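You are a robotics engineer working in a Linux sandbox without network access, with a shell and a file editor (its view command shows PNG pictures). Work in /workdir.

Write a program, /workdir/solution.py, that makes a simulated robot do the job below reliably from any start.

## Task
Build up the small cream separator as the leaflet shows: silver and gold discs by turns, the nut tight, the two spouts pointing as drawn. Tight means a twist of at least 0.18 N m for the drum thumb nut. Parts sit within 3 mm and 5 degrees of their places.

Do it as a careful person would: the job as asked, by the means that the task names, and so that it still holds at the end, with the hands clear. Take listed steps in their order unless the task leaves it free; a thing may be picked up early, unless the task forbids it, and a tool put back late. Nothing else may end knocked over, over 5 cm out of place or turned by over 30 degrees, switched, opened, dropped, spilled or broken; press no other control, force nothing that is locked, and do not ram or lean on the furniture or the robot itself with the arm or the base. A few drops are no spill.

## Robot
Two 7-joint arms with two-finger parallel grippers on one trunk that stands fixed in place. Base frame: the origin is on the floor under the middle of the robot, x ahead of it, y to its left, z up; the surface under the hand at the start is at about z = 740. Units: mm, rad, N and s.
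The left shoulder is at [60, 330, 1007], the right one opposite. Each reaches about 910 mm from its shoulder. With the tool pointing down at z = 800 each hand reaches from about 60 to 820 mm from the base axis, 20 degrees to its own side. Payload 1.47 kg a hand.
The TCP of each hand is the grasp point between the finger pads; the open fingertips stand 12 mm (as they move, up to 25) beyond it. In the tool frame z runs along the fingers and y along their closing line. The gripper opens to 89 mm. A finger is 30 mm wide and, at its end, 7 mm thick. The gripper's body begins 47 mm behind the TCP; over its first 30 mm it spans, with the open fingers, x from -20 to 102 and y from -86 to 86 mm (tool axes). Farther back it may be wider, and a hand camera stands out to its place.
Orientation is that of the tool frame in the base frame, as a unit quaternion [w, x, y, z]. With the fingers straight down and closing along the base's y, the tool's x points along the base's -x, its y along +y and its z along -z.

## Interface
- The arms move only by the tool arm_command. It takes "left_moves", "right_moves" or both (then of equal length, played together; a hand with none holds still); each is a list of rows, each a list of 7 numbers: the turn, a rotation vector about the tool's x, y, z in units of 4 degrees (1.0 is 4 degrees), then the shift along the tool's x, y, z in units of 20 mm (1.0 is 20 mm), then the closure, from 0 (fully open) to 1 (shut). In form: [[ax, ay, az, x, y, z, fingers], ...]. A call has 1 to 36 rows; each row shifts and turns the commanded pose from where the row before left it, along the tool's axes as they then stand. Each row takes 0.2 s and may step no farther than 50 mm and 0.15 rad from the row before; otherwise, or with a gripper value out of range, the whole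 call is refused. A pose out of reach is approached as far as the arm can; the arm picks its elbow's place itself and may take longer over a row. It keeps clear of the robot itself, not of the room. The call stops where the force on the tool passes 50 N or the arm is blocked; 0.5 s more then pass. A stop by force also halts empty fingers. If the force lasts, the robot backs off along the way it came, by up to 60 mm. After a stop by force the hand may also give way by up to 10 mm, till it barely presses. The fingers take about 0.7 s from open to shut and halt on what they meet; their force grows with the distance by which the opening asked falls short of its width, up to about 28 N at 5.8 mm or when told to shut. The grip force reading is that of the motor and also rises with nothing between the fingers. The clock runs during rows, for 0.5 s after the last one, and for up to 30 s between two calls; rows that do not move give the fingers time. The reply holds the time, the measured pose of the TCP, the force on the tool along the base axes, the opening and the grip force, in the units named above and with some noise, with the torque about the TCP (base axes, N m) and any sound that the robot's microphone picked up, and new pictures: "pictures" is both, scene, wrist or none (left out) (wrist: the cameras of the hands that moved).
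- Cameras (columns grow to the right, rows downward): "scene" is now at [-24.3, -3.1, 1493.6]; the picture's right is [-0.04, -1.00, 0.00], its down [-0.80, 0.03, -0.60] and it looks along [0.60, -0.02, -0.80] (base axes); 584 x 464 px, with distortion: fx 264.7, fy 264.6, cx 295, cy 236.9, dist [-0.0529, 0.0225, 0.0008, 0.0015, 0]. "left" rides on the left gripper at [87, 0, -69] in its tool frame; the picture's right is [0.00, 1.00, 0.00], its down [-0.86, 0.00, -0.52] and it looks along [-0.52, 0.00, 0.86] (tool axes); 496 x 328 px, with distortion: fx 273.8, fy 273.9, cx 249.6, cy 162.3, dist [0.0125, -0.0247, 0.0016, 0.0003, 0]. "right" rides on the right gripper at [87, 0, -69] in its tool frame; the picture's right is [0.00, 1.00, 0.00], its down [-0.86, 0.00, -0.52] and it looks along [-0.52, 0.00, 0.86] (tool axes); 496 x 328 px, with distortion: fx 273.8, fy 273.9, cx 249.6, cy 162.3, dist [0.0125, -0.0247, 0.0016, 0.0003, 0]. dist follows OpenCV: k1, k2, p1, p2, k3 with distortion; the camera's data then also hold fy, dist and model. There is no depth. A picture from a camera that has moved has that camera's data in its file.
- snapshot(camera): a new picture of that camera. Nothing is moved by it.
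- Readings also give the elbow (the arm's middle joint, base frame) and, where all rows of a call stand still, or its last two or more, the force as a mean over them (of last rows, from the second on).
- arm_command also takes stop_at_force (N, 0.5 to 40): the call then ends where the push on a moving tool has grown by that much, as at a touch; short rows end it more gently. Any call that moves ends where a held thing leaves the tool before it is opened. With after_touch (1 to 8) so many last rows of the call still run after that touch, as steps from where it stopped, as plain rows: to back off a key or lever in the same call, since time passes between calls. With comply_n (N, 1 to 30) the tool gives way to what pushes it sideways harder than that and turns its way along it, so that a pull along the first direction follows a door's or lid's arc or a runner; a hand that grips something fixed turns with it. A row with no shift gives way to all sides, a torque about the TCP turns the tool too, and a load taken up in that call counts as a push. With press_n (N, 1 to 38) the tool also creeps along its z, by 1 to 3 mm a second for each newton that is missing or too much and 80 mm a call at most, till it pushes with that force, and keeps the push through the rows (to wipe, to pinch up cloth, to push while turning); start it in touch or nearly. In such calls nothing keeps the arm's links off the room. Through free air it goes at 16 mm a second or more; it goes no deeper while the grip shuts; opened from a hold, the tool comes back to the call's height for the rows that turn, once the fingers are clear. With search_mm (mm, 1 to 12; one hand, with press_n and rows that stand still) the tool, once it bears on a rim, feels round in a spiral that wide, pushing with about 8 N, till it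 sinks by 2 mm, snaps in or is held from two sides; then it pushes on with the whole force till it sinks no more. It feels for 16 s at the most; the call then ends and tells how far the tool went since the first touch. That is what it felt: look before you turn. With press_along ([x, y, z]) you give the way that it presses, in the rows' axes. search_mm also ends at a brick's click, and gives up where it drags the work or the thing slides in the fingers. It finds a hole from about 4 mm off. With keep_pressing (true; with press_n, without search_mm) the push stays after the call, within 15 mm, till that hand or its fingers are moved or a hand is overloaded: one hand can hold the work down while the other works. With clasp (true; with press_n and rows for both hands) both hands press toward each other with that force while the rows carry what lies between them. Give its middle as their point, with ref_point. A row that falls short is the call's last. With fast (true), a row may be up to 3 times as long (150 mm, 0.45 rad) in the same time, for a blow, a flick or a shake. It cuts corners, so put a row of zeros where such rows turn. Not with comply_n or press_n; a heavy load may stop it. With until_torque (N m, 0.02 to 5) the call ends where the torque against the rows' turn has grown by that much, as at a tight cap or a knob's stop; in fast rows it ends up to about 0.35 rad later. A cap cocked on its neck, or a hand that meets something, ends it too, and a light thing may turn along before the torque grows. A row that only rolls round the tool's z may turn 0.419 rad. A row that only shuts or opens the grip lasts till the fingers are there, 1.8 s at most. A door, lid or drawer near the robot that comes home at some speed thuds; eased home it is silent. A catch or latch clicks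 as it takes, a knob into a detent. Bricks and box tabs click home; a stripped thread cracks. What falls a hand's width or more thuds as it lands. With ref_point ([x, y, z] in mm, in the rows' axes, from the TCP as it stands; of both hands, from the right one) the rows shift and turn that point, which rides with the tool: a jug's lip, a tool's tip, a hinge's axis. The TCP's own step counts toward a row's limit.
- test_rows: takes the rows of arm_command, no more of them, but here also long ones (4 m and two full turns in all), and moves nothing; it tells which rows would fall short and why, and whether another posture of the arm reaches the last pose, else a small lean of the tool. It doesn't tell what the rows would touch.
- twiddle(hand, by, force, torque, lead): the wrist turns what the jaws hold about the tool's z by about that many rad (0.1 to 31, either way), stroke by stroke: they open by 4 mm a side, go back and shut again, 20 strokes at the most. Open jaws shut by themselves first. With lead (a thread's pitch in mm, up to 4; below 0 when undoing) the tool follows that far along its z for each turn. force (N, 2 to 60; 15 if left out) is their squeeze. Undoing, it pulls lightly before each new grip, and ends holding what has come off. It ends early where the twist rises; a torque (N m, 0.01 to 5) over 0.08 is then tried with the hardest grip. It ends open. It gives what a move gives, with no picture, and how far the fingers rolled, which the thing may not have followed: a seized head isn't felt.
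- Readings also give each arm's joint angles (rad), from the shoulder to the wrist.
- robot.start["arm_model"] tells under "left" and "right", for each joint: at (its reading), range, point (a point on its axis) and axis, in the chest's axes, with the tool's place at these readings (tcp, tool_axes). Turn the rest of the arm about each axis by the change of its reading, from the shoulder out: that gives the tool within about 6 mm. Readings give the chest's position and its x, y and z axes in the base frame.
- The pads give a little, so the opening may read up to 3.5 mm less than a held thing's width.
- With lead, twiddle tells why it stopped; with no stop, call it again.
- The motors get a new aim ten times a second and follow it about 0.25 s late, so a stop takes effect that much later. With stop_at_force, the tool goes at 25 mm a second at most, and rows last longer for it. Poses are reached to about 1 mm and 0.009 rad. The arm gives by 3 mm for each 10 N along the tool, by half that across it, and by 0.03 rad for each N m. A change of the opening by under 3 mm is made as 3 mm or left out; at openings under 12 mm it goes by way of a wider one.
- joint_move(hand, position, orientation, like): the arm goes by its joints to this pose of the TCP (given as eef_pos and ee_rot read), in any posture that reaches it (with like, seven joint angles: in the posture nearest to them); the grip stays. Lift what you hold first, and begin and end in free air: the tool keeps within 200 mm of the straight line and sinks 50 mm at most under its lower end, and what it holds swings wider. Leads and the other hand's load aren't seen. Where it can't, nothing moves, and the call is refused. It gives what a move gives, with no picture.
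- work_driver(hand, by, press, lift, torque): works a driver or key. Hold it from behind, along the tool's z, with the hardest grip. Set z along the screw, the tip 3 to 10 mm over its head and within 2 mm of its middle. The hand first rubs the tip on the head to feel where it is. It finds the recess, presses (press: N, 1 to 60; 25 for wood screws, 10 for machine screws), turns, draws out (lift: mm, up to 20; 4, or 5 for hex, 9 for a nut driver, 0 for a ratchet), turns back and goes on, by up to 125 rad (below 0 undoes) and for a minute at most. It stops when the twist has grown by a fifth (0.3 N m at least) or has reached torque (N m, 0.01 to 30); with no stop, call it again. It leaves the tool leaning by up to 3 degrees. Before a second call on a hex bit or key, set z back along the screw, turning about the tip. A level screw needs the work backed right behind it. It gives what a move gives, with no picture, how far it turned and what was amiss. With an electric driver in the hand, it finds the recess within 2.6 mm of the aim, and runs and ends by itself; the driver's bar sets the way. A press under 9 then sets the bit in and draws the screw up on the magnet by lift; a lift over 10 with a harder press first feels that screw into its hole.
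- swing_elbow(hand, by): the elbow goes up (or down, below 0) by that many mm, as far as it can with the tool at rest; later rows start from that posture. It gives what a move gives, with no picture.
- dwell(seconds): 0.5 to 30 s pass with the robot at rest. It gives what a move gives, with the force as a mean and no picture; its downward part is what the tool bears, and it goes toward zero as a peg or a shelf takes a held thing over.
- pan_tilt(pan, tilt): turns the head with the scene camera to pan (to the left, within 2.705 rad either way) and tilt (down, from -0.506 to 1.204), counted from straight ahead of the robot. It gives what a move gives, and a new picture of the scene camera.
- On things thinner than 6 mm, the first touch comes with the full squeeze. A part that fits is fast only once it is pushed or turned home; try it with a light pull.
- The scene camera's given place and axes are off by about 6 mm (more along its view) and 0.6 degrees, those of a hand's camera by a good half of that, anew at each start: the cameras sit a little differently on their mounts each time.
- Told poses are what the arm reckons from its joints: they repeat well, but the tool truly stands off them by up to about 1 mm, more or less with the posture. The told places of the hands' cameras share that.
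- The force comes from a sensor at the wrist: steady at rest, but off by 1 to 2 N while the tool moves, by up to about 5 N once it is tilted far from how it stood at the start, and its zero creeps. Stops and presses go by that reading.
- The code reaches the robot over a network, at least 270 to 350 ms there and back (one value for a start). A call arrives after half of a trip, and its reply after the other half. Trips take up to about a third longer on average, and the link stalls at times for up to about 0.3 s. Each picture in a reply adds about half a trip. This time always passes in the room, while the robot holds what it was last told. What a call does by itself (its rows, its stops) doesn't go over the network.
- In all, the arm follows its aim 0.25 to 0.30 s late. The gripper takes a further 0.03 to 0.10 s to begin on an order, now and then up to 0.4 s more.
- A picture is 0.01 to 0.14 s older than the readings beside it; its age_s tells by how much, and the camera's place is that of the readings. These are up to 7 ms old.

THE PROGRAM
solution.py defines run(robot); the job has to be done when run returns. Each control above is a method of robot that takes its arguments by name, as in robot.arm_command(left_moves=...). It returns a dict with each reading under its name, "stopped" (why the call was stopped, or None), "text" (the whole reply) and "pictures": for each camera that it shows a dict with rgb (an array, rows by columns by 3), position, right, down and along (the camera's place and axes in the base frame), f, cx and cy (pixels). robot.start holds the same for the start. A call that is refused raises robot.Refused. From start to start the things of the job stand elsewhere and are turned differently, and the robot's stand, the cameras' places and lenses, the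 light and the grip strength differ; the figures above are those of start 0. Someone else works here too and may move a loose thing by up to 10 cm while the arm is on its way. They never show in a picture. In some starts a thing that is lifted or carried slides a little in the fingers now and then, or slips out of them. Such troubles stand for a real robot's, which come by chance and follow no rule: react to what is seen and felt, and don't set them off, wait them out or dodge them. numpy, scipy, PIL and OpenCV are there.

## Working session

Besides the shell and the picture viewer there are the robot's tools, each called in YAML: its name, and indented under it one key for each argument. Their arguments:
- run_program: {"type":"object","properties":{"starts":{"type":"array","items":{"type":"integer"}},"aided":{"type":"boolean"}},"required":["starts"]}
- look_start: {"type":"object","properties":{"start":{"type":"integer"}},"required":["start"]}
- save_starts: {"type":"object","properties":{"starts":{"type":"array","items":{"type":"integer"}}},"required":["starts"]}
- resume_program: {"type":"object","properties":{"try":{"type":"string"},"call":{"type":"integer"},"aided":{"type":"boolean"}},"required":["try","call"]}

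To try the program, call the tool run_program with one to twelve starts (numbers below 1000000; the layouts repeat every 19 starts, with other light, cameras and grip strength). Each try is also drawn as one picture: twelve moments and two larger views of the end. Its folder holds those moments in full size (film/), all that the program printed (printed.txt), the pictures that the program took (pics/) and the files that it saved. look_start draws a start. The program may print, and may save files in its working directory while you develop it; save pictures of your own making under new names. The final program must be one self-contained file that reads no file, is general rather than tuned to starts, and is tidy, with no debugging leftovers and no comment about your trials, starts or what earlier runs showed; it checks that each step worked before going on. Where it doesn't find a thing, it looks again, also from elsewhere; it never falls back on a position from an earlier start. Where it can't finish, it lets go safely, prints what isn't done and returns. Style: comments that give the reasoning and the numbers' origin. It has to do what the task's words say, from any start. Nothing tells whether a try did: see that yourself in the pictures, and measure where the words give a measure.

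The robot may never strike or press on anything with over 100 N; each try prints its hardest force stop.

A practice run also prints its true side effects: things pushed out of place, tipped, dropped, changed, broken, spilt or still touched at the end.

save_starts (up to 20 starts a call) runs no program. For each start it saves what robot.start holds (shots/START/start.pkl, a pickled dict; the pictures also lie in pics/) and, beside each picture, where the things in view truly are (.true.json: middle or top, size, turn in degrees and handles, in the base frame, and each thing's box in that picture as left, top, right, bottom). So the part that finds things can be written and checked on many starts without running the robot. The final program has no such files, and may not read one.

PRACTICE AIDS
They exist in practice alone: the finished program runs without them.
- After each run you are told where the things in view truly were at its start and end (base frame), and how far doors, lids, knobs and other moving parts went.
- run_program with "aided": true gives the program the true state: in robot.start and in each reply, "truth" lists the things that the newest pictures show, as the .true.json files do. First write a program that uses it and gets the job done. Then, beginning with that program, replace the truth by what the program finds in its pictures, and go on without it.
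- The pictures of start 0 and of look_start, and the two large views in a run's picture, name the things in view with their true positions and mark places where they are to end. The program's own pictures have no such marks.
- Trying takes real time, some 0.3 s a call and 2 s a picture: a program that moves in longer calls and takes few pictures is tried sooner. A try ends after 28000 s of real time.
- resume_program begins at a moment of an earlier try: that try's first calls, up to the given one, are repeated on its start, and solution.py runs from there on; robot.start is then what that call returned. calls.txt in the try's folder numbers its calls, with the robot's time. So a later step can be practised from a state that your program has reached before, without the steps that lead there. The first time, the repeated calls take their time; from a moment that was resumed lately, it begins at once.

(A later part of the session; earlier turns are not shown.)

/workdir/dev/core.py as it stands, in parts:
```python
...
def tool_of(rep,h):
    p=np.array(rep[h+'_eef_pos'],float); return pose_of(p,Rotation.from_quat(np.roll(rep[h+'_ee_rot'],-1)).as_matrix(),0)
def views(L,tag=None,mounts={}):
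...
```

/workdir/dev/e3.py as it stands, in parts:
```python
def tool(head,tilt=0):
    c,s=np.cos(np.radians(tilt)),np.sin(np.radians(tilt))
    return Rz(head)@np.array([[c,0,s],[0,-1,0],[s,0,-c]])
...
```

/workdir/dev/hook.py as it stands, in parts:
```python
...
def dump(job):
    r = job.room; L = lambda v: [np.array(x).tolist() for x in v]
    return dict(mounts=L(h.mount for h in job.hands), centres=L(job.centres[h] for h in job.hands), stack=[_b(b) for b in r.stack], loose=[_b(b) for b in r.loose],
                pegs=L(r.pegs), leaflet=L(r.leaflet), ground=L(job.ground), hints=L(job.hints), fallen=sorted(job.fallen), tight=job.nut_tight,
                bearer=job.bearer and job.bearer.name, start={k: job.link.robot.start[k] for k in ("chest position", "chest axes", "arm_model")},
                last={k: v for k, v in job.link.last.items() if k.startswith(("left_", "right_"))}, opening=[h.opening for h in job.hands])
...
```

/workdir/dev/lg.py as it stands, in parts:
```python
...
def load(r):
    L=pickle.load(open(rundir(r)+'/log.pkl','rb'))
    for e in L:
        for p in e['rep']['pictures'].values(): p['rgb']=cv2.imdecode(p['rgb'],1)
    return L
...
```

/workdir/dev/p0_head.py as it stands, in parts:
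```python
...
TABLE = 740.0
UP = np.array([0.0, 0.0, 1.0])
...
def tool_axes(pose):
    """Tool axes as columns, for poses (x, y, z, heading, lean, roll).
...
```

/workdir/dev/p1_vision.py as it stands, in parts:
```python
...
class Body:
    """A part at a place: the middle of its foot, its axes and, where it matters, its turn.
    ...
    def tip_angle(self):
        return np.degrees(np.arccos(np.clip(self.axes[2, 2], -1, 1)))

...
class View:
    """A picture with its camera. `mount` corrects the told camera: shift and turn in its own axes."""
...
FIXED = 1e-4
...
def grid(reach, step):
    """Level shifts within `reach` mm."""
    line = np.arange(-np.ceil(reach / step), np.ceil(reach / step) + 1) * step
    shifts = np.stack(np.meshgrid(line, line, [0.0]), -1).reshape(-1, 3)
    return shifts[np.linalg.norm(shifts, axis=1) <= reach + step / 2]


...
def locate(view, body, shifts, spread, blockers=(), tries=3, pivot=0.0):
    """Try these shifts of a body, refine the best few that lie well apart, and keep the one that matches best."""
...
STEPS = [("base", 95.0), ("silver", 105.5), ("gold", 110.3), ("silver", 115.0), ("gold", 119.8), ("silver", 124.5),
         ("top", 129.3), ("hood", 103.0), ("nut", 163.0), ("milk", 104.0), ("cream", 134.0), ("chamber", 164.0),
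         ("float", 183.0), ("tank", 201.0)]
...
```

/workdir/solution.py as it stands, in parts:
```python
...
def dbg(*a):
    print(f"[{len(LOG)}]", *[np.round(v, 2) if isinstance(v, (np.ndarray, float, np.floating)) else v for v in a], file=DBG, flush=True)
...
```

```bash
cd /workdir/dev; awk '/===== milk/{f=1} f' ../runs/029_start42/dbg.txt | grep -v -E "strays|search|measure" | cut -c1-170 | sed -E 's/ +/ /g' | head -130
```

```text
[193] ===== milk right [ 437.79 -294.73 788.81 139.04 0. 0. ] [ 552.6 -204.26 892.82 3.04 0. 0. ] -43.18
[194] look milk [ 0.44 -0.91 -0.71] 0.98 1.0
[194] trough -0.25
[196] down 0.88 0.84
[197] gap 5.5 26.9 [ 0.2 0.3 -0.2]
[197] shut [ 0.1 2.09 -0. ] 0.59 -0.31
[198] held [-0.14 -0.15 0.07] tip 0.14 0.66 0.51 0.59 5.5
[199] held [-0.33 -0.83 -0.13] tip 0.13 0.52 0.38 0.59 5.5
[200] held [-0.46 -0.77 -0.68] tip 0.13 0.51 0.23 0.59 5.5
[203] placed 0.74 [ 0.7 -0.6 0.4] 5.5
[206] check milk [-1.39 1.72 0.08] tip 0.14 0.93 1.0
[206] trough 136.25
[206] ===== cream right [ 565.97 -305.06 788.81 38.11 0. 0. ] [ 598.98 -172.88 922.82 -114.89 0. 0. ] -41.13
[207] look cream [ 0.29 -1.04 -0.77] 1.0 1.0
[209] down 0.9 0.89
[210] gap 6.0 27.2 [0.1 0.3 0.2]
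[210] shut [-0.45 2.6 -0. ] 0.56 -0.32
[211] held [-0.27 0.16 -0.07] tip 0.06 0.65 0.53 0.56 6.0
[212] held [-0.85 0.87 -0.67] tip 0.29 0.5 0.15 0.56 6.0
[213] held [-0.86 0.88 -0.5 ] tip 0.29 0.5 0.22 0.56 6.0
[216] placed 0.84 [0.5 0. 0.2] 6.0
[219] check cream [-1.42 3.13 -0.14] tip 0.06 1.0 1.0
[219] trough 127.0
[220] check cream [-1.2 2.95 0.36] tip 0.12 1.0 1.0
[220] trough -136.75
[223] check cream [-0.92 2.96 0.48] tip 0.19 0.99 1.0
[223] trough -136.5
[225] check cream [-1.21 3.11 0.29] tip 0.14 1.0 1.0
[225] trough -136.75
[227] check cream [-0.89 2.93 0.58] tip 0.06 1.0 1.0
[227] trough -136.5
[228] check cream [-1.22 2.96 -0.13] tip 0.15 0.99 1.0
[228] trough 127.0
[229] check cream [-1.28 2.98 -0.04] tip 0.17 1.0 1.0
[229] trough -136.5
[229] TROUBLE the cream spout does not sit right
[234] ===== cream right [ 558.69 -199.77 922.45 10.58 0. 0. ] [ 561.09 -203.13 922.82 12.08 0. 0. ] -56.98
[235] look cream [-0.04 0.27 -0.49] 0.98 1.0
[235] trough -0.25
[237] down 0.85 0.73
[238] gap 5.3 26.9 [ 0.3 0.2 -0.1]
[238] shut [ 3.13 -0.89 -0. ] 0.75 -0.07
[239] held [ 0.27 -0.19 0.49] tip 0.01 0.81 0.45 0.75 5.3
[240] held [ 0.26 -0.02 0.26] tip 0.07 0.81 0.51 0.75 5.3
[241] held [ 0.35 -0.18 0.48] tip 0.04 0.79 0.39 0.75 5.3
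[244] placed 0.44 [0.6 0.1 0. ] 5.3
[247] check cream [ 0.05 0.71 -0.14] tip 0.24 0.99 1.0
[247] trough 127.0
[248] check cream [0.03 0.76 0.27] tip 0.17 1.0 1.0
[248] trough -134.5
[248] ===== chamber right [ 449.83 -537.91 793.81 -25. 0. 0. ] [531. -99.06 957.82 20.17 0. 0. ] -55.88
[249] look chamber [ 0.82 -0.72 -0.46] 0.99 0.98
[251] down 0.93 0.79
[252] gap 5.3 26.4 [ 0.4 0.4 -0.1]
[252] shut [ 0.97 1.74 -0. ] 0.89 -0.19
[262] ===== chamber right [ 388.95 -626.69 793.76 -45.09 0. 0. ] [ 559.31 -203.48 957.82 10.17 0. 0. ] -55.83
[263] look chamber [ 0.18 -0.93 -0.17] 0.99 0.99
[265] down 0.91 0.79
[266] gap 5.3 26.5 [ 0.9 0.4 -0.3]
[266] shut [-0.8 -0.75 -0. ] 0.79 -0.18
[267] held [ 0.04 -0.51 0.02] tip 0.19 0.93 0.68 0.79 5.3
[268] held [ 0.19 -0.59 0.48] tip 0.19 0.95 0.42 0.79 5.3
[269] held [ 0.16 -0.52 0.69] tip 0.23 0.95 0.43 0.79 5.3
[272] placed 0.68 [0.6 0.1 0.1] 5.3
[275] check chamber [0.21 0.92 0.53] tip 0.06 0.99 0.97
[275] ===== float right [ 650.18 -487.02 777.73 -14.89 0. 0. ] [ 549.72 -150.03 960.76 20.17 0. 0. ] -56.8
[276] look float [ 2.19 -0.27 -0.09] 0.76 1.0
[278] down 0.65 0.95
[279] gap 13.6 18.6 [0.5 0.3 0.1]
[279] shut [-0. 0.94 -0. ] 0.56 0.02
[280] held [-0.01 0.19 -0.1 ] tip 2.36 0.82 0.51 0.56 13.6
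[290] ===== float right [ 643.66 -454.18 777.7 18. 0. 0. ] [ 549.72 -150.03 960.76 -9.83 0. 0. ] -52.14
[291] look float [ 0.55 0.3 -0.04] 0.77 1.0
[293] down 0.72 0.95
[294] gap 13.6 18.7 [0.5 0.3 0.1]
[294] shut [ 0.08 1.19 -0. ] 0.58 -0.33
[295] held [-0.92 0.24 1.28] tip 0.42 0.82 0.47 0.58 13.6
[296] held [-0.16 0.01 -0.25] tip 0.2 0.68 0.61 0.58 13.6
[297] held [-0.47 0.06 -0.12] tip 0.26 0.63 0.42 0.58 13.6
[300] placed 3.6 [0.6 0.1 0.3] 13.6
[301] held [ 1.76 0.18 -1.16] tip 0.9 0.68 0.39 0.58 13.6
[302] held [ 0.57 -0.34 -0.88] tip 0.89 0.56 0.51 0.58 13.6
[305] placed 4.45 [ 0.5 -0.1 0.2] 13.6
[306] TEXT arm_command ['the right tool went since the first touch: [-2.8, 4.5, -4.3]']
[307] felt 0.25 [ 0.7 -0.7 1.7] 13.6
[310] check float [ 0.01 -0.06 6.38] tip 0.29 0.34 0.9
[311] check float [-0.33 -0.06 -3.52] tip 0.86 0.56 1.0
[311] ===== tank left [690.15 248.17 851.5 -7.4 16. 0. ] [ 550.83 -151.13 1052.48 -44.42 16. 0. ] -37.52
[313] look tank [ 0.2 -1.29 0.15] 0.87 1.0
[315] down 0.6 0.67
[316] gap 23.7 27.2 [-0.5 0. 0.3]
[316] shut [-0.05 0.35 0. ] 0.54 0.13
[317] held [-0.69 0.2 0.18] tip 0.81 0.79 0.41 0.54 23.7
[318] held [-0.6 0.23 -0.4 ] tip 0.9 0.71 0.31 0.54 23.7
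[319] held [-0.16 -0.18 -0.05] tip 0.75 0.74 0.34 0.54 23.7
[321] placed 7.91 [ 0.1 0.4 -1.5] 23.7
[322] held [0.01 0.23 0.3 ] tip 0.56 0.73 0.38 0.54 23.7
[323] held [-0. 0.37 0.1 ] tip 0.58 0.71 0.34 0.54 23.7
[325] placed 7.61 [-0.3 0.1 -1.4] 23.7
[326] TEXT arm_command ['the left tool went since the first touch: [-5.1, -1.7, -3.6]']
[327] felt 3.61 [ 1.2 0.3 -0.2] 23.2
[328] held [ 2.4 -0.14 -0.29] tip 0.54 0.47 0.3 0.54 23.2
[329] held [1.42 0.14 0.29] tip 1.03 0.57 0.44 0.54 23.2
[331] placed 7.85 [ 0.2 0. -0.2] 23.2
[332] TEXT arm_command ['the left tool went since the first touch: [1.1, -5.6, -3.4]']
[333] felt 3.55 [-0.2 1.8 0.4] 23.2
[334] TROUBLE the milk tank does not go down into its place
[346] ===== tank left [692.16 245.59 852.19 -37.64 24. 0. ] [ 549.01 -149.85 1053.24 -14.42 24. 0. ] -31.84
[347] look tank [ 0.46 -0.28 0.22] 0.87 1.0
[349] down 0.73 0.68
[350] gap 23.2 27.1 [ 0.4 0.4 -0.1]
[350] shut [-0.11 -0.14 0. ] 0.57 0.15
[351] held [-0.55 -0.22 -0.46] tip 0.71 0.74 0.49 0.57 23.2
[352] held [-0.52 -0.7 -0.39] tip 1.0 0.76 0.25 0.57 23.2
[353] held [-0.83 -0.46 -0.54] tip 1.0 0.77 0.43 0.57 23.2
[355] placed 7.64 [-0.3 0.3 -1.9] 23.2
[356] held [-0.61 -0.4 -0.18] tip 0.95 0.77 0.37 0.57 23.2
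[357] held [-1.08 -0.28 -0.72] tip 1.03 0.75 0.56 0.57 23.2
[359] placed 7.44 [ 0.2 0.3 -2.4] 23.2
[360] TEXT arm_command ['the left tool went since the first touch: [1.7, -3.4, -5.0]']
[362] felt 3.14 [ 0.4 -0.2 -0.2] 23.2
[365] check tank [-2.7 -2.24 4.99] tip 0.85 0.57 1.0
[366] check tank [-1.03 -2.88 3.35] tip 0.23 0.54 1.0
[367] check tank [-2.05 -2.87 2.68] tip 0.45 0.56 1.0
[367] TROUBLE the milk tank does not sit right
[372] ===== tank right [ 547.02 -152.27 1054.32 20.04 0. 0. ] [ 549.72 -150.03 1049.33 20.17 0. 0. ] -57.5
[373] look tank [-0.83 0.84 -0.16] 0.4 0.98
[373] TROUBLE the milk tank is not where it was
[409] TROUBLE the milk tank was not found
[444] TROUBLE the milk tank was not found
```

```bash
cd /workdir/dev; python3 lg.py 29:42 275,280,295,296,297,301,302,310,311,319,365,373 1.3 4 100,30,400,300; python3 - <<'E'
from lg import *
L=load('29:42')
for e in L[270:330]:
    T=[(t['name'],t['centre'],t.get('tilt'),t.get('foot_top_z')) for t in e['rep'].get('truth',[]) if t['name'] in('float','float chamber')]
    if e['n'] in (275,279,280,281,290,294,295,297,299,300,301,305,306,307,308,309,310,311,319,321,327): print(e['n'],e['tag'],e['rep']['right_eef_pos'],e['rep']['right_finger_gap'],T)
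E
grep -h -E "check float" ../runs/029*/dbg.txt | cut -c1-100; grep -h -B8 -E "check float" ../runs/029*/dbg.txt | grep placed
```

```text
275 check [560.0, -145.3, 1041.8] 16.8 [('float chamber', [550.0, -149.0, 926.0], 0, [904.0, 949.0]), ('float', [652.0, -488.0, 752.0], 0, [740.0, 764.0])]
279 shut [651.9, -487.4, 778.1] 13.6 [('float chamber', [550.0, -149.0, 926.0], 0, [904.0, 949.0]), ('float', [653.0, -487.0, 752.0], 0, [740.0, 764.0])]
280 lift [651.4, -487.1, 808.2] 13.6 [('float chamber', [550.0, -149.0, 926.0], 0, [904.0, 949.0]), ('float', [652.0, -487.0, 782.0], 0, [770.0, 794.0])]
281 hover [623.0, -395.6, 808.1] 6.0 [('float chamber', [550.0, -149.0, 926.0], 0, [904.0, 949.0]), ('float', [644.0, -455.0, 752.0], 0, [740.0, 764.0])]
290 measure [605.2, -496.6, 923.3] 0.0 [('float chamber', [550.0, -149.0, 926.0], 0, [904.0, 949.0]), ('float', [644.0, -455.0, 752.0], 0, [740.0, 764.0])]
294 shut [644.7, -453.7, 779.0] 13.6 [('float chamber', [550.0, -149.0, 926.0], 0, [904.0, 949.0]), ('float', [644.0, -454.0, 752.0], 0, [740.0, 764.0])]
295 lift [644.1, -453.7, 808.7] 13.6 [('float chamber', [550.0, -149.0, 926.0], 0, [904.0, 949.0]), ('float', [644.0, -454.0, 782.0], 0, [770.0, 794.0])]
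297 place [549.0, -151.0, 996.0] 13.6 [('float chamber', [550.0, -149.0, 926.0], 0, [904.0, 949.0]), ('float', [548.0, -151.0, 969.0], 1, [957.0, 981.0])]
299 place [549.5, -150.7, 977.1] 13.6 [('float chamber', [550.0, -149.0, 926.0], 0, [904.0, 949.0]), ('float', [549.0, -151.0, 946.0], 0, [934.0, 958.0])]
300 place [550.1, -150.5, 966.0] 13.6 [('float chamber', [550.0, -149.0, 926.0], 0, [904.0, 949.0]), ('float', [549.0, -150.0, 935.0], 0, [923.0, 947.0])]
301 place [549.5, -150.4, 1008.7] 13.6 [('float chamber', [550.0, -149.0, 926.0], 0, [904.0, 949.0]), ('float', [549.0, -150.0, 978.0], 0, [966.0, 990.0])]
305 place [549.0, -149.4, 965.7] 13.6 [('float chamber', [550.0, -150.0, 926.0], 0, [904.0, 949.0]), ('float', [548.0, -149.0, 935.0], 0, [923.0, 947.0])]
306 place [546.0, -144.9, 961.5] 13.6 [('float chamber', [546.0, -146.0, 926.0], 0, [904.0, 949.0]), ('float', [545.0, -145.0, 935.0], 0, [923.0, 947.0])]
307 place [546.0, -144.9, 961.5] 13.6 [('float chamber', [546.0, -146.0, 926.0], 0, [904.0, 949.0]), ('float', [545.0, -145.0, 935.0], 0, [923.0, 947.0])]
308 release [544.9, -143.8, 961.5] 25.5 [('float chamber', [546.0, -146.0, 926.0], 0, [904.0, 949.0]), ('float', [545.0, -145.0, 935.0], 0, [923.0, 947.0])]
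309 release [545.5, -143.9, 1001.5] 25.5 [('float chamber', [546.0, -146.0, 926.0], 0, [904.0, 949.0]), ('float', [545.0, -145.0, 935.0], 0, [923.0, 947.0])]
310 check [560.4, -144.4, 1040.1] 25.5 [('float chamber', [546.0, -146.0, 926.0], 0, [904.0, 949.0]), ('float', [545.0, -145.0, 935.0], 0, [923.0, 947.0])]
311 check [547.5, -137.1, 1039.4] 25.5 [('float chamber', [546.0, -146.0, 926.0], 0, [904.0, 949.0]), ('float', [545.0, -145.0, 935.0], 0, [923.0, 947.0])]
319 place [339.2, -559.5, 1070.3] 25.5 [('float chamber', [546.0, -146.0, 926.0], 0, [904.0, 949.0]), ('float', [545.0, -145.0, 935.0], 0, [923.0, 947.0])]
321 place [339.2, -559.5, 1070.3] 25.5 [('float chamber', [546.0, -146.0, 926.0], 0, [904.0, 949.0]), ('float', [545.0, -145.0, 935.0], 0, [923.0, 947.0])]
327 place [339.2, -559.4, 1070.3] 25.5 [('float chamber', [548.0, -154.0, 927.0], 0, [904.0, 949.0]), ('float', [546.0, -153.0, 935.0], 0, [923.0, 947.0])]
[225] check float [-0.04  0.3  -2.04] tip 0.51 0.98 1.0
[232] check float [ 0.07  0.22 -2.34] tip 0.63 0.84 1.0
[209] check float [-0.2   0.54 -1.42] tip 1.02 0.78 1.0
[212] check float [ 0.24 -0.18 -2.19] tip 0.4 0.84 1.0
[226] check float [ 0.31 -0.38 -2.98] tip 0.79 0.84 1.0
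[221] check float [ 0.18 -0.45  1.53] tip 0.58 1.0 1.0
[217] check float [ 0.14 -0.21 -0.67] tip 0.2 1.0 1.0
[213] check float [ 0.35 -0.48 -0.3 ] tip 0.96 0.81 1.0
[227] check float [ 0.09  0.15 -2.67] tip 0.56 0.87 1.0
[216] check float [-0.08  0.33 -0.56] tip 0.58 0.95 1.0
[230] check float [ 0.28 -0.44 -1.5 ] tip 0.59 0.71 1.0
[310] check float [ 0.01 -0.06  6.38] tip 0.29 0.34 0.9
[311] check float [-0.33 -0.06 -3.52] tip 0.86 0.56 1.0
[222] placed -0.33 [-0.4  0.1  0.5] 14.0
[229] placed -1.56 [0.9 1.5 0.3] 13.6
[206] placed -0.84 [0.1 0.1 0.8] 14.0
[209] placed 0.18 [-0.1  0.4  0.7] 13.7
[223] placed -0.48 [-0.9  0.6  0.3] 13.5
[218] placed 1.41 [ 0.8 -0.2 -0.1] 14.1
[214] placed 0.98 [-0.1  0.6 -0.1] 13.6
[210] placed -0.67 [ 0.6 -0.5  0.6] 13.6
[224] placed -0.74 [ 0.1 -0.6 -0.1] 14.0
[213] placed 2.48 [ 0.  -0.1  0.1] 13.9
[227] placed 0.49 [ 0.1 -0.1  0.2] 13.6
[300] placed 3.6 [0.6 0.1 0.3] 13.6
[305] placed 4.45 [ 0.5 -0.1  0.2] 13.6
```

View /workdir/tmp/a.png

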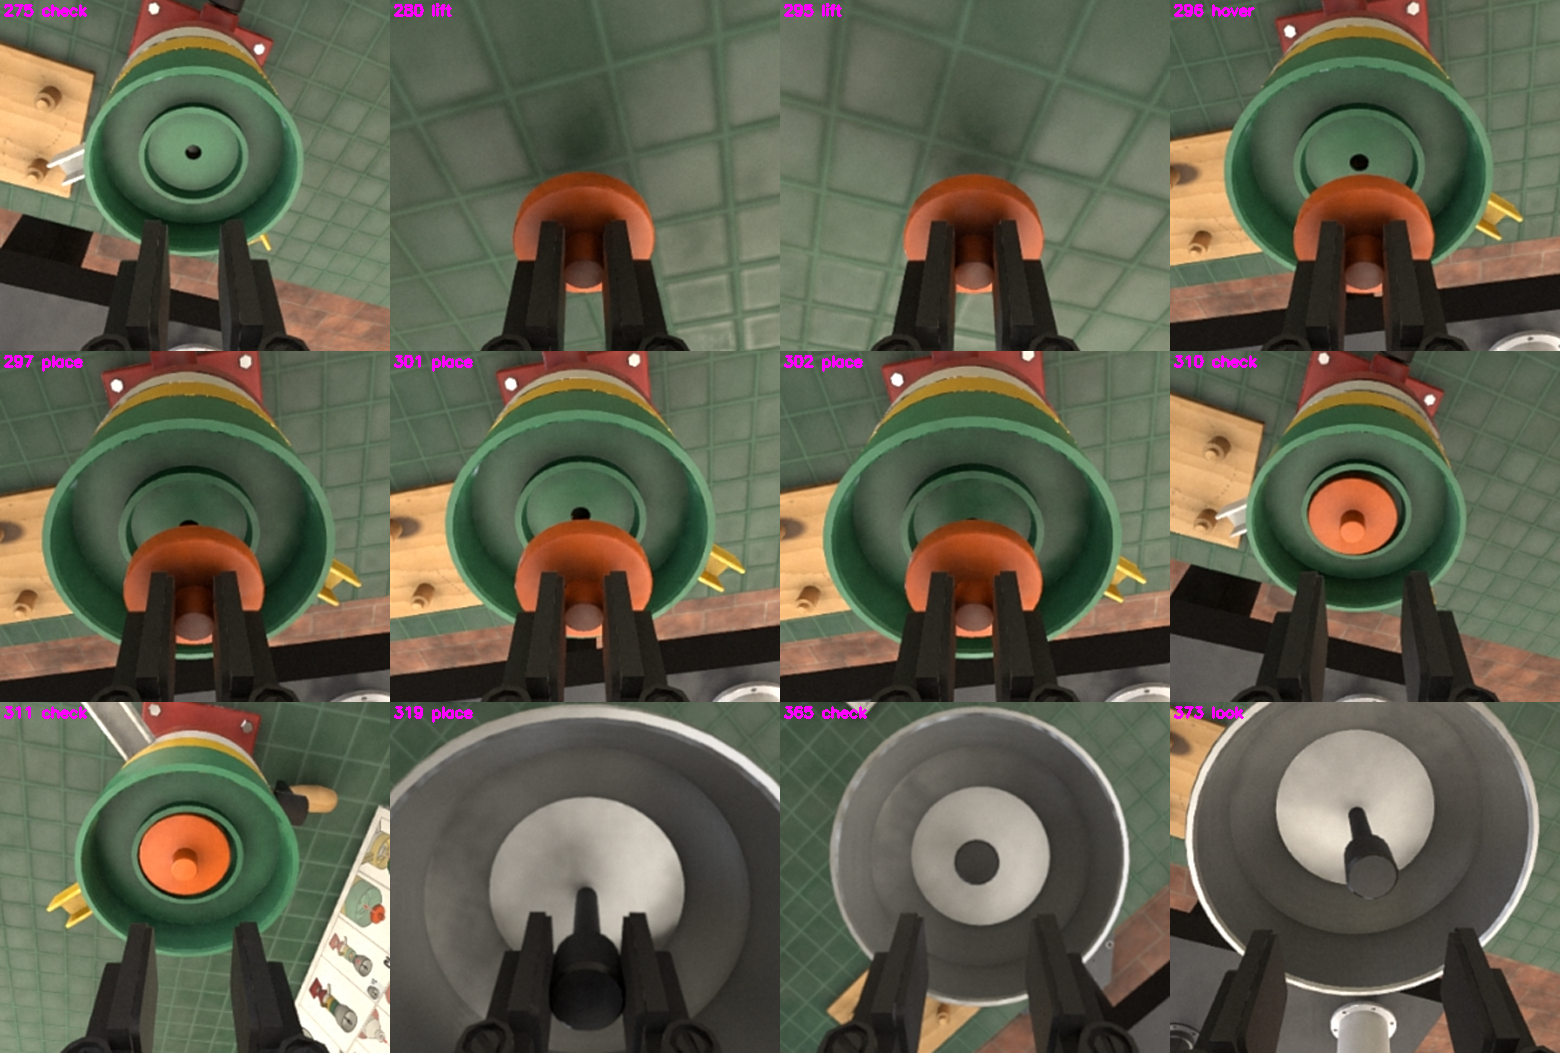

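```bash
cd /workdir/dev; python3 - <<'E'
from lg import *
L=load('29:42')
for n in (319,321,325,326,327,328,331,332,333,355,359,360,361,362,363,364,365,373,480):
    e=L[n-1]
    T=[(t['name'][:9],t['centre'],t.get('tilt'),t.get('foot_top_z')) for t in e['rep'].get('truth',[]) if t['name'] in('float','float chamber','milk tank','cream spout','milk spout')]
    print(e['n'],e['rep'].get('left_eef_pos'),e['rep'].get('left_wrist_force'),' '.join(f"{a}{[int(v) for v in c]} t{t} {[int(v) for v in z]}" for a,c,t,z in T))
print(L[325]['rep']['text'][:600]); print(L[325]['args'].keys())
E
```

```text
319 [550.8, -151.1, 1067.5] [0.2, -0.1, -2.5] milk spou[526, -126, 863] t0 [844, 882] cream spo[524, -171, 893] t0 [874, 912] float cha[546, -146, 926] t0 [904, 949] float[545, -145, 935] t0 [923, 947] milk tank[550, -150, 1011] t0 [957, 1065]
321 [551.1, -150.5, 1059.8] [0.1, 0.4, -1.5] milk spou[526, -126, 863] t0 [844, 882] cream spo[524, -171, 893] t0 [874, 912] float cha[546, -146, 926] t0 [904, 949] float[545, -145, 935] t0 [923, 947] milk tank[550, -150, 1003] t0 [948, 1057]
325 [550.8, -151.0, 1059.5] [-0.3, 0.1, -1.4] milk spou[526, -126, 863] t0 [844, 882] cream spo[524, -171, 893] t0 [874, 912] float cha[546, -147, 926] t0 [904, 949] float[545, -145, 935] t0 [923, 947] milk tank[550, -151, 1002] t1 [946, 1058]
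326 [545.6, -153.1, 1055.6] [2.6, -0.8, 5.6] milk spou[528, -128, 863] t0 [843, 883] cream spo[526, -176, 893] t0 [873, 913] float cha[548, -155, 927] t0 [904, 950] float[547, -154, 935] t0 [923, 948] milk tank[548, -156, 999] t7 [933, 1065]
327 [544.9, -152.3, 1055.5] [1.2, 0.3, -0.2] milk spou[528, -128, 863] t0 [844, 882] cream spo[526, -176, 893] t0 [874, 912] float cha[548, -154, 927] t0 [904, 949] float[546, -153, 935] t0 [923, 947] milk tank[547, -155, 999] t7 [933, 1065]
328 [543.8, -153.4, 1081.6] [0.3, 0.0, -2.1] milk spou[528, -128, 863] t0 [844, 882] cream spo[525, -176, 893] t0 [874, 912] float cha[547, -154, 926] t0 [904, 949] float[546, -153, 935] t0 [923, 947] milk tank[546, -156, 1025] t6 [960, 1090]
331 [548.8, -151.3, 1058.8] [0.2, 0.0, -0.2] milk spou[528, -128, 863] t0 [844, 882] cream spo[525, -176, 893] t0 [874, 912] float cha[547, -154, 926] t0 [904, 949] float[546, -153, 935] t0 [923, 947] milk tank[550, -152, 1002] t5 [940, 1065]
332 [549.5, -157.2, 1054.9] [0.7, 4.4, 6.2] milk spou[528, -128, 864] t1 [844, 885] cream spo[528, -177, 894] t1 [873, 914] float cha[553, -156, 927] t1 [903, 951] float[552, -156, 936] t1 [923, 949] milk tank[553, -158, 999] t7 [935, 1064]
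333 [549.3, -155.6, 1054.5] [-0.2, 1.8, 0.4] milk spou[528, -128, 863] t0 [844, 883] cream spo[528, -177, 893] t0 [874, 912] float cha[552, -155, 927] t0 [904, 949] float[552, -155, 935] t0 [923, 947] milk tank[552, -156, 999] t7 [935, 1063]
355 [549.8, -150.0, 1059.4] [-0.3, 0.3, -1.9] milk spou[527, -128, 863] t0 [844, 882] cream spo[528, -177, 893] t0 [874, 912] float cha[551, -155, 926] t0 [904, 949] float[551, -155, 935] t0 [923, 947] milk tank[551, -150, 1003] t0 [948, 1057]
359 [549.3, -150.5, 1059.2] [0.2, 0.3, -2.4] milk spou[527, -128, 863] t0 [844, 882] cream spo[528, -177, 893] t0 [874, 912] float cha[551, -155, 926] t0 [904, 949] float[551, -155, 935] t0 [923, 947] milk tank[550, -151, 1003] t0 [948, 1057]
360 [551.0, -153.8, 1054.5] [0.5, 2.2, 4.3] milk spou[527, -128, 863] t0 [844, 882] cream spo[526, -176, 893] t0 [874, 912] float cha[549, -152, 926] t0 [904, 949] float[548, -152, 935] t0 [923, 947] milk tank[549, -153, 999] t6 [932, 1065]
361 [549.4, -151.6, 1054.9] [1.9, -0.6, 3.5] milk spou[527, -128, 863] t0 [844, 882] cream spo[525, -176, 893] t0 [874, 912] float cha[547, -152, 926] t0 [904, 949] float[546, -151, 935] t0 [923, 947] milk tank[546, -151, 999] t6 [933, 1065]
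362 [549.4, -151.7, 1054.9] [0.4, -0.2, -0.2] milk spou[527, -128, 863] t0 [844, 882] cream spo[525, -175, 893] t0 [874, 912] float cha[547, -151, 926] t0 [904, 949] float[546, -151, 935] t0 [923, 947] milk tank[546, -151, 999] t6 [933, 1066]
363 [548.1, -151.8, 1054.7] [-0.2, 0.2, -0.8] milk spou[527, -128, 863] t0 [844, 882] cream spo[525, -175, 893] t0 [874, 912] float cha[547, -151, 926] t0 [904, 949] float[546, -151, 935] t0 [923, 947] milk tank[547, -152, 999] t7 [931, 1066]
364 [548.2, -151.1, 1094.7] [0.1, 0.1, -0.1] milk spou[527, -128, 863] t0 [844, 882] cream spo[525, -175, 893] t0 [874, 912] float cha[547, -151, 926] t0 [904, 949] float[546, -151, 935] t0 [923, 947] milk tank[547, -152, 999] t7 [931, 1066]
365 [534.5, -135.1, 1140.0] [0.2, 0.1, -0.2] milk spou[527, -128, 863] t0 [844, 882] cream spo[525, -175, 893] t0 [874, 912] float cha[547, -151, 926] t0 [904, 949] float[546, -151, 935] t0 [923, 947] milk tank[547, -152, 999] t7 [931, 1066]
373 [340.4, 560.5, 1070.0] [0.0, 0.2, -0.4] milk spou[527, -128, 863] t0 [844, 882] cream spo[525, -175, 893] t0 [874, 912] float cha[547, -151, 926] t0 [904, 949] float[546, -151, 935] t0 [923, 947] milk tank[547, -152, 999] t7 [931, 1066]
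480 [340.1, 559.8, 1070.3] [-0.2, -0.3, -1.0] milk spou[527, -128, 863] t0 [844, 882] cream spo[525, -175, 893] t0 [874, 912] float cha[547, -151, 926] t0 [904, 949] float[546, -151, 935] t0 [923, 947] milk tank[547, -152, 999] t7 [931, 1066]
time_s: 1201.4
left_eef_pos: [545.6, -153.1, 1055.6]
left_ee_rot: [0.056, 0.921, -0.361, 0.139]
left_wrist_force: [2.6, -0.8, 5.6]
left_mean force: [-0.24, 1.21, 5.6]
left_torque: [-0.08, -0.09, 0.08]
left_finger_gap: 23.2
left_finger_force: 26.4
left_joint angles: [0.394, 0.579, 0.606, 1.176, -0.379, 1.182, 0.218]
left_elbow: [230.1, 227.0, 1228.0]
right_eef_pos: [339.1, -559.4, 1070.4]
right_ee_rot: [0.002, 0.94, -0.342, 0.0]
right_wrist_force: [0.5, 0.1, -0.5]
right_mean force: [0.5, 0.1, -0.44]
right_torque: [0.02, 0.07, -0.01]
right_finger_gap: 25.5
right_finger_force: 0.0
right_joint ang
dict_keys(['left_moves', 'press_n', 'search_mm', 'press_along'])
```

```bash
cd /workdir/runs; for d in 01[6-9]* 02*; do [ -f $d/dbg.txt ] && awk -v d=$d '/=====/{k=$3; n=0} /placed/{n++; a=(k=="nut"||k=="silver"||k=="gold")?12:3.5; if(n==1)print k, ($3>a?"MISS":"ok"), d, $3} /felt/{print k,"FELT",d,$3}' $d/dbg.txt; done > /tmp/pl.txt; awk '{print $1,$2}' /tmp/pl.txt | sort | uniq -c; grep -v " ok " /tmp/pl.txt; cat 02[79]*/dbg.txt | grep -E "check (milk|cream|chamber|tank)" | sed -E 's/[][]/ /g' | awk '{printf "%s %.1f; ", substr($3,1,2), sqrt($4*$4+$5*$5)}'
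```

```text
      1 base FELT
      1 base MISS
     28 base ok
     25 chamber ok
     27 cream ok
      1 float FELT
      1 float MISS
     24 float ok
     61 gold ok
      1 hood FELT
      1 hood MISS
     28 hood ok
     10 milk FELT
      5 milk MISS
     26 milk ok
     30 nut ok
     94 silver ok
      3 tank FELT
      3 tank MISS
     23 tank ok
     29 top ok
hood MISS 026_start24 5.7
hood FELT 026_start24 1.0
milk MISS 026_start24 30.88
milk FELT 026_start24 24.68
milk FELT 026_start24 21.78
milk MISS 026_start24 34.78
milk FELT 026_start24 24.18
milk FELT 026_start24 13.87
milk MISS 026_start24 20.24
milk FELT 026_start24 12.04
milk FELT 026_start24 6.44
milk MISS 026_start24 28.68
milk FELT 026_start24 10.57
milk FELT 026_start24 8.17
milk MISS 026_start24 21.58
milk FELT 026_start24 6.98
milk FELT 026_start24 9.32
base MISS 028_start20 7.08
base FELT 028_start20 3.08
tank MISS 029_start36 5.38
float MISS 029_start42 3.6
float FELT 029_start42 0.25
tank MISS 029_start42 7.91
tank FELT 029_start42 3.61
tank FELT 029_start42 3.55
tank MISS 029_start42 7.64
tank FELT 029_start42 3.14
mi 1.0; cr 0.5; cr 0.3; ch 0.5; ta 1.4; mi 1.7; cr 0.6; cr 0.7; ch 2.2; ta 0.5; mi 1.3; cr 1.0; cr 0.8; ch 1.0; ta 0.4; mi 1.9; cr 1.7; cr 1.0; ch 7.1; ch 7.5; ch 6.9; ch 0.3; ta 0.7; mi 0.7; cr 0.2; cr 0.2; ch 1.4; ta 0.9; mi 1.9; cr 1.0; ch 1.6; ta 0.6; mi 0.8; cr 0.8; cr 0.6; ch 0.1; ta 0.5; mi 1.7; cr 1.8; cr 1.5; ch 0.7; ta 1.3; mi 0.7; cr 2.2; cr 2.0; ch 0.8; ta 0.6; mi 2.4; cr 1.1; cr 1.3; ch 0.8; ta 0.9; mi 0.7; cr 1.5; cr 1.5; ch 0.4; ta 0.7; mi 2.2; cr 2.1; ch 0.7; ta 0.7; mi 2.3; cr 2.1; cr 2.3; ch 1.8; ta 1.5; mi 2.2; cr 1.9; ch 1.9; ta 0.3; mi 1.2; cr 3.0; cr 3.2; cr 3.0; ch 0.2; ta 0.7; mi 1.9; cr 2.1; cr 1.9; ch 1.3; ta 0.4; mi 0.7; cr 0.8; cr 0.8; ch 0.6; ta 1.3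; mi 2.2; cr 3.4; cr 3.2; cr 3.1; cr 3.3; cr 3.1; cr 3.2; cr 3.2; cr 0.7; cr 0.8; ch 0.9; ta 3.5; ta 3.1; ta 3.5; 
```

```bash
cd /workdir/dev; cat > rg.py <<'E'
import re,glob,numpy as np,sys
np.set_printoptions(precision=2,suppress=True,linewidth=200)
def nums(s): return np.array([float(v) for v in re.findall(r'-?\d+\.?\d*(?:e-?\d+)?',s)])
rows=[]
for d in sorted(sum((glob.glob(f'/workdir/runs/{p}*') for p in sys.argv[1:]),[])):
    cur=None
    for l in open(d+'/dbg.txt'):
        l=l.split('] ',1)[1] if l.startswith('[') else l
        if l.startswith('====='):
            w=l.split(); v=nums(l); cur=dict(k=w[1],hand=w[2],pick=v[:6],place=v[6:12],held=[],d=d[-11:]) if w[1] in('milk','cream','chamber','tank') else None
        elif cur:
            if l.startswith('shut'): cur['shut']=nums(l)
            if l.startswith('gap'): cur['gap']=nums(l)[0]
            if l.startswith('held'): cur['held'].append(nums(l))
            if l.startswith('placed'): cur['f']=nums(l)
            if l.startswith('check'): cur['miss']=nums(l)[:3]; rows.append(cur); cur=None
for c in rows:
    if c['k']=='tank' or len(c['held'])!=3: continue
    h=np.radians(c['place'][3]); X=np.array([np.cos(h),np.sin(h)]); Y=np.array([np.sin(h),-np.cos(h)])
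    import json
    hp=np.radians(c['pick'][3]); Xp=np.array([np.cos(hp),np.sin(hp)]); Yp=np.array([np.sin(hp),-np.cos(hp)])
    print(c['d'],c['k'][:2],c['hand'][0],'lean',int(c['place'][4]),'gap',c['gap'],'shut',np.r_[c['shut'][:2]@Xp,c['shut'][:2]@Yp,c['shut'][3]],'held',c['held'][-1][[0,1,2,4]],'miss',np.r_[c['miss'][:2]@X,c['miss'][:2]@Y])
E
python3 rg.py 029 | cut -c5-
```

```text
start31 mi r lean 0 gap 5.6 shut [ 1.95 -1.01  0.81] held [ 0.17 -0.13  0.57  0.84] miss [0.35 0.72]
start31 cr r lean 0 gap 5.6 shut [-1.28  0.    0.86] held [0.33 0.14 0.49 0.8 ] miss [0.4  0.73]
start31 ch r lean 0 gap 5.6 shut [-1.17  0.32  0.97] held [-0.5  -0.45  0.72  0.94] miss [0.05 0.01]
start32 mi r lean 0 gap 5.5 shut [-1.01 -0.16  0.84] held [-0.59  0.25  0.26  0.83] miss [-1.69  0.32]
start32 cr r lean 0 gap 6.1 shut [ 0.77 -1.15  0.87] held [0.56 0.44 0.58 0.78] miss [-0.67  1.69]
start32 ch r lean 0 gap 6.1 shut [0.16 0.02 0.88] held [-0.23 -0.69  0.73  0.94] miss [-0.26  0.61]
start33 mi r lean 0 gap 5.6 shut [0.21 0.27 0.78] held [-0.33  0.38  0.33  0.81] miss [-0.66  0.24]
start33 cr r lean 0 gap 4.8 shut [-0.07 -1.73  0.75] held [-0.06  0.66  0.31  0.71] miss [-1.34  1.71]
start33 ch r lean 0 gap 5.6 shut [-1.59 -0.62  0.9 ] held [-0.63 -0.14  0.79  0.94] miss [0.58 0.53]
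start34 mi r lean 0 gap 5.2 shut [ 0.43 -1.59  0.83] held [0.45 0.99 0.72 0.75] miss [-1.37  2.01]
start34 cr r lean 0 gap 6.1 shut [0.43 0.7  0.81] held [-0.39 -0.02  1.14  0.81] miss [-0.35 -1.01]
start34 ch r lean 0 gap 6.1 shut [-0.98  1.44  0.82] held [-0.29 -0.36  0.35  0.9 ] miss [-0.42 -0.71]
start35 mi r lean 0 gap 6.0 shut [1.65 1.44 0.63] held [-0.35 -0.31  0.29  0.8 ] miss [-0.37 -0.58]
start35 cr r lean 0 gap 5.7 shut [-0.9   0.53  0.66] held [-0.07 -0.08  0.34  0.67] miss [-1.04 -1.13]
start35 ch r lean 0 gap 5.7 shut [1.15 0.97 0.83] held [ 0.27 -0.36  0.55  0.95] miss [0.42 0.06]
start36 mi r lean 0 gap 5.7 shut [ 3.6  -1.71  0.63] held [-0.14 -0.09 -0.23  0.79] miss [-1.51  1.62]
start36 cr r lean 0 gap 6.0 shut [ 2.58 -1.84  0.59] held [ 0.15 -0.06 -0.25  0.74] miss [-2.05  0.35]
start36 ch r lean 0 gap 5.1 shut [3.32 1.1  0.61] held [-0.1   0.32  1.41  0.75] miss [-0.52 -0.54]
start37 mi r lean 0 gap 5.9 shut [2.21 1.38 0.75] held [-0.94  0.04  0.91  0.84] miss [-1.91 -1.24]
start37 cr r lean 0 gap 5.9 shut [1.38 1.71 0.83] held [-0.58 -0.91  0.59  0.75] miss [-2.03 -0.61]
start37 ch r lean 0 gap 5.9 shut [1.09 1.48 0.88] held [-0.94 -0.29  0.43  0.96] miss [-1.72 -0.55]
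start38 mi r lean 0 gap 5.2 shut [ 0.03 -1.74  0.89] held [ 1.43  0.66 -0.67  0.47] miss [0.78 2.03]
start38 cr r lean 0 gap 5.2 shut [-0.38  0.54  0.85] held [ 0.2  -0.96  0.19  0.82] miss [ 0.69 -1.73]
start38 ch r lean 0 gap 5.2 shut [0.09 1.97 0.94] held [ 0.59 -0.5   0.42  0.95] miss [ 0.88 -1.68]
start39 mi r lean 0 gap 6.0 shut [0.67 1.94 0.78] held [-0.36 -0.31  0.51  0.82] miss [-1.1  -0.52]
start39 cr r lean 0 gap 5.6 shut [ 0.38 -1.44  0.77] held [-0.31  0.83  0.08  0.64] miss [-2.12  2.19]
start39 ch r lean 0 gap 6.0 shut [2.18 0.96 0.76] held [-0.79  0.01  0.79  0.91] miss [-0.17  0.13]
start40 mi r lean 0 gap 5.2 shut [2.09 1.67 0.79] held [-0.79 -0.2   0.67  0.85] miss [-1.86 -0.36]
start40 cr r lean 0 gap 6.1 shut [1.09 1.83 0.79] held [-0.31 -0.59  0.5   0.83] miss [-1.91 -0.94]
start40 ch r lean 0 gap 6.1 shut [ 1.62 -0.83  0.89] held [-0.17  0.58  0.66  0.94] miss [-1.01  0.83]
start41 mi r lean 0 gap 5.6 shut [-0.39  1.64  0.87] held [ 0.25 -0.28  0.38  0.79] miss [-0.54 -0.5 ]
start41 cr r lean 0 gap 6.0 shut [1.97 0.94 0.87] held [-0.23  0.01  0.31  0.81] miss [-0.55 -0.56]
start41 ch r lean 0 gap 5.2 shut [ 1.26 -0.85  0.91] held [-0.64  0.27  0.52  0.93] miss [-0.47  0.44]
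start42 mi r lean 0 gap 5.5 shut [1.29 1.64 0.59] held [-0.46 -0.77 -0.68  0.51] miss [-1.3  -1.79]
start42 cr r lean 0 gap 6.0 shut [ 1.25 -2.32  0.56] held [-0.86  0.88 -0.5   0.5 ] miss [-2.24  2.61]
start42 cr r lean 0 gap 5.3 shut [2.91 1.45 0.75] held [ 0.35 -0.18  0.48  0.79] miss [ 0.2  -0.68]
start42 ch r lean 0 gap 5.3 shut [-0.03  1.1   0.79] held [ 0.16 -0.52  0.69  0.95] miss [ 0.37 -0.87]
```

```bash
cd /workdir/dev; cat > rg2.py <<'E'
from core import *
import re,sys
def dbg(*a): pass
def nums(s): return np.array([float(v) for v in re.findall(r'-?\d+\.?\d*(?:e-?\d+)?',s)])
D=[]
for d in sorted(glob.glob('/workdir/runs/029*')+glob.glob('/workdir/runs/027*')):
    run=f"{int(d.split('/')[-1][:3])}:{d.split('start')[-1]}"; L=load(run); S=pickle.load(open(d+'/states.pkl','rb')); s=list(S.values())[0]
    M=dict(zip(('left','right'),map(np.array,s['mounts']))); C=dict(zip(('left','right'),map(np.array,s['centres'])))
    V={v.n:v for v in views(L,None,M) if v.cam!='scene'}; cur=None
    for l in open(d+'/dbg.txt'):
        if not l.startswith('['): continue
        n,l=l[1:].split('] ',1); n=int(n)
        if l.startswith('====='):
            w=l.split(); cur=dict(k=w[1],hand=w[2],held=[],run=run,pick=nums(l)[:6]) if w[1] in('milk','cream','chamber','tank') else None
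        elif cur:
            if l.startswith('look'): cur['look']=n
            if l.startswith('shut'): cur['shut']=n
            if l.startswith('held'): cur['held'].append(n)
            if l.startswith('placed'): cur['placed']=tool_of(L[n-1]['rep'],cur['hand'])
            if l.startswith('check'):
                if len(cur['held'])==3 and abs(nums(l)[2])<2:
                    cur['true']=C[cur['hand']]+nums(l)[:3]+dict(STEPS)[cur['k']]*UP; cur['centre']=C[cur['hand']]
                    cur['V']=[(V[i].picture,M[cur['hand']],V[i].tool,V[i].gap) for i in [cur['look'],cur['shut']]+cur['held']]
                    D.append(cur)
                cur=None
pickle.dump(D,open('/workdir/tmp/rings.pkl','wb')); print(len(D))
E
python3 rg2.py; cat > rg3.py <<'E'
from core import *
D=pickle.load(open('/workdir/tmp/rings.pkl','rb'))
R={}
for c in D:
    V=[View(*v) for v in c['V']]; A=tool_axes(c['placed']); loc=(c['true']-c['placed'][:3])@A
    def guess(v): B=tool_axes(v.tool); return Body(c['k'],v.tool[:3]+B@loc,B@A.T)
    for name,vi,sp in [('shut old',1,(1,1,.02,FIXED,FIXED,.3)),('shut z',1,(1,1,1.5,FIXED,FIXED,.3)),('shut z noswell',1,(2,2,2,FIXED,FIXED,FIXED)),('place',4,(1,1,1,.04,.04,FIXED)),('place notip',4,(2,2,2,FIXED,FIXED,FIXED)),('place swell',4,(2,2,2,.02,.02,.3)),('lift',2,(2,2,2,.02,.02,FIXED))]:
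        v=V[vi]; g=guess(v)
        if name=='shut old': g.foot[2]=TABLE
        b=locate(v,g,grid(2,1),sp); e=(b.foot-guess(v).foot)@tool_axes(np.r_[v.tool[:4],0,0]); e[1]*=np.sign(loc[1]) if c['k']!='tank' else 1
        R.setdefault((c['k']=='tank',name),[]).append(np.r_[e,b.merit,b.swell,b.tip_angle()])
    R.setdefault((c['k']=='tank','true local'),[]).append(np.r_[loc[0],abs(loc[1]),loc[2],0,0,0])
    R.setdefault((c['k']=='tank','miss'),[]).append(np.r_[(c['true']-c['centre'])[:2],0,0,0,0])
for k,v in sorted(R.items()): v=np.array(v); print(k,len(v),'mean',v.mean(0),'sd',v.std(0),'max',np.hypot(v[:,0],v[:,1]).max().round(2))
E
python3 rg3.py
```

```text
71
(False, 'lift') 55 mean [ 0.47 -0.58  0.26  0.86  0.    0.22] sd [0.85 0.71 0.45 0.08 0.   0.17] max 2.61
(False, 'miss') 55 mean [-0.66  0.29  0.    0.    0.    0.  ] sd [0.83 1.07 0.   0.   0.   0.  ] max 3.44
(False, 'place') 55 mean [ 0.48 -0.61  0.4   0.85  0.    0.28] sd [0.58 0.44 0.52 0.08 0.   0.18] max 2.16
(False, 'place notip') 55 mean [ 0.47 -0.55  0.44  0.83  0.    0.14] sd [0.57 0.42 0.54 0.1  0.   0.13] max 2.0
(False, 'place swell') 55 mean [-0.01 -0.34  0.9   0.86  0.24  0.29] sd [0.43 0.41 0.44 0.08 0.15 0.18] max 1.41
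(False, 'shut old') 55 mean [ 0.82 -0.92  1.99  0.8  -0.08  0.15] sd [ 0.92  0.65 17.85  0.13  0.14  0.14] max 3.37
(False, 'shut z') 55 mean [ 0.28 -0.49  0.4   0.89  0.18  0.15] sd [0.78 0.61 0.4  0.07 0.15 0.14] max 2.25
(False, 'shut z noswell') 55 mean [ 0.62 -0.68  0.06  0.88  0.    0.15] sd [0.9  0.65 0.47 0.07 0.   0.14] max 2.77
(False, 'true local') 55 mean [-0.21 54.19 51.27  0.    0.    0.  ] sd [1.4  0.56 2.19 0.   0.   0.  ] max 55.51
(True, 'lift') 16 mean [-0.06 -0.11  0.23  0.75 -0.    0.49] sd [0.47 0.47 0.35 0.13 0.   0.19] max 1.76
(True, 'miss') 16 mean [-0.16 -0.04  0.    0.    0.    0.  ] sd [0.62 0.58 0.   0.   0.   0.  ] max 1.5
(True, 'place') 16 mean [ 0.06  0.07  0.2   0.66 -0.    0.38] sd [0.34 0.21 0.31 0.13 0.   0.15] max 1.1
(True, 'place notip') 16 mean [ 0.32 -0.05  0.19  0.63 -0.    0.15] sd [0.32 0.17 0.34 0.13 0.   0.11] max 1.09
(True, 'place swell') 16 mean [ 0.09  0.07  0.15  0.68 -0.04  0.38] sd [0.39 0.22 0.36 0.13 0.09 0.17] max 1.12
(True, 'shut old') 16 mean [ 0.46 -0.08  0.04  0.63 -0.02  0.23] sd [0.47 0.33 1.22 0.12 0.2  0.12] max 1.26
(True, 'shut z') 16 mean [ 0.3   0.08  0.19  0.63 -0.01  0.23] sd [0.35 0.35 0.39 0.14 0.09 0.12] max 1.17
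(True, 'shut z noswell') 16 mean [ 0.3   0.08  0.21  0.63 -0.    0.23] sd [0.35 0.35 0.37 0.14 0.   0.12] max 1.18
(True, 'true local') 16 mean [-33.8    0.54 103.15   0.     0.     0.  ] sd [23.    0.34  8.65  0.    0.    0.  ] max 76.18
```

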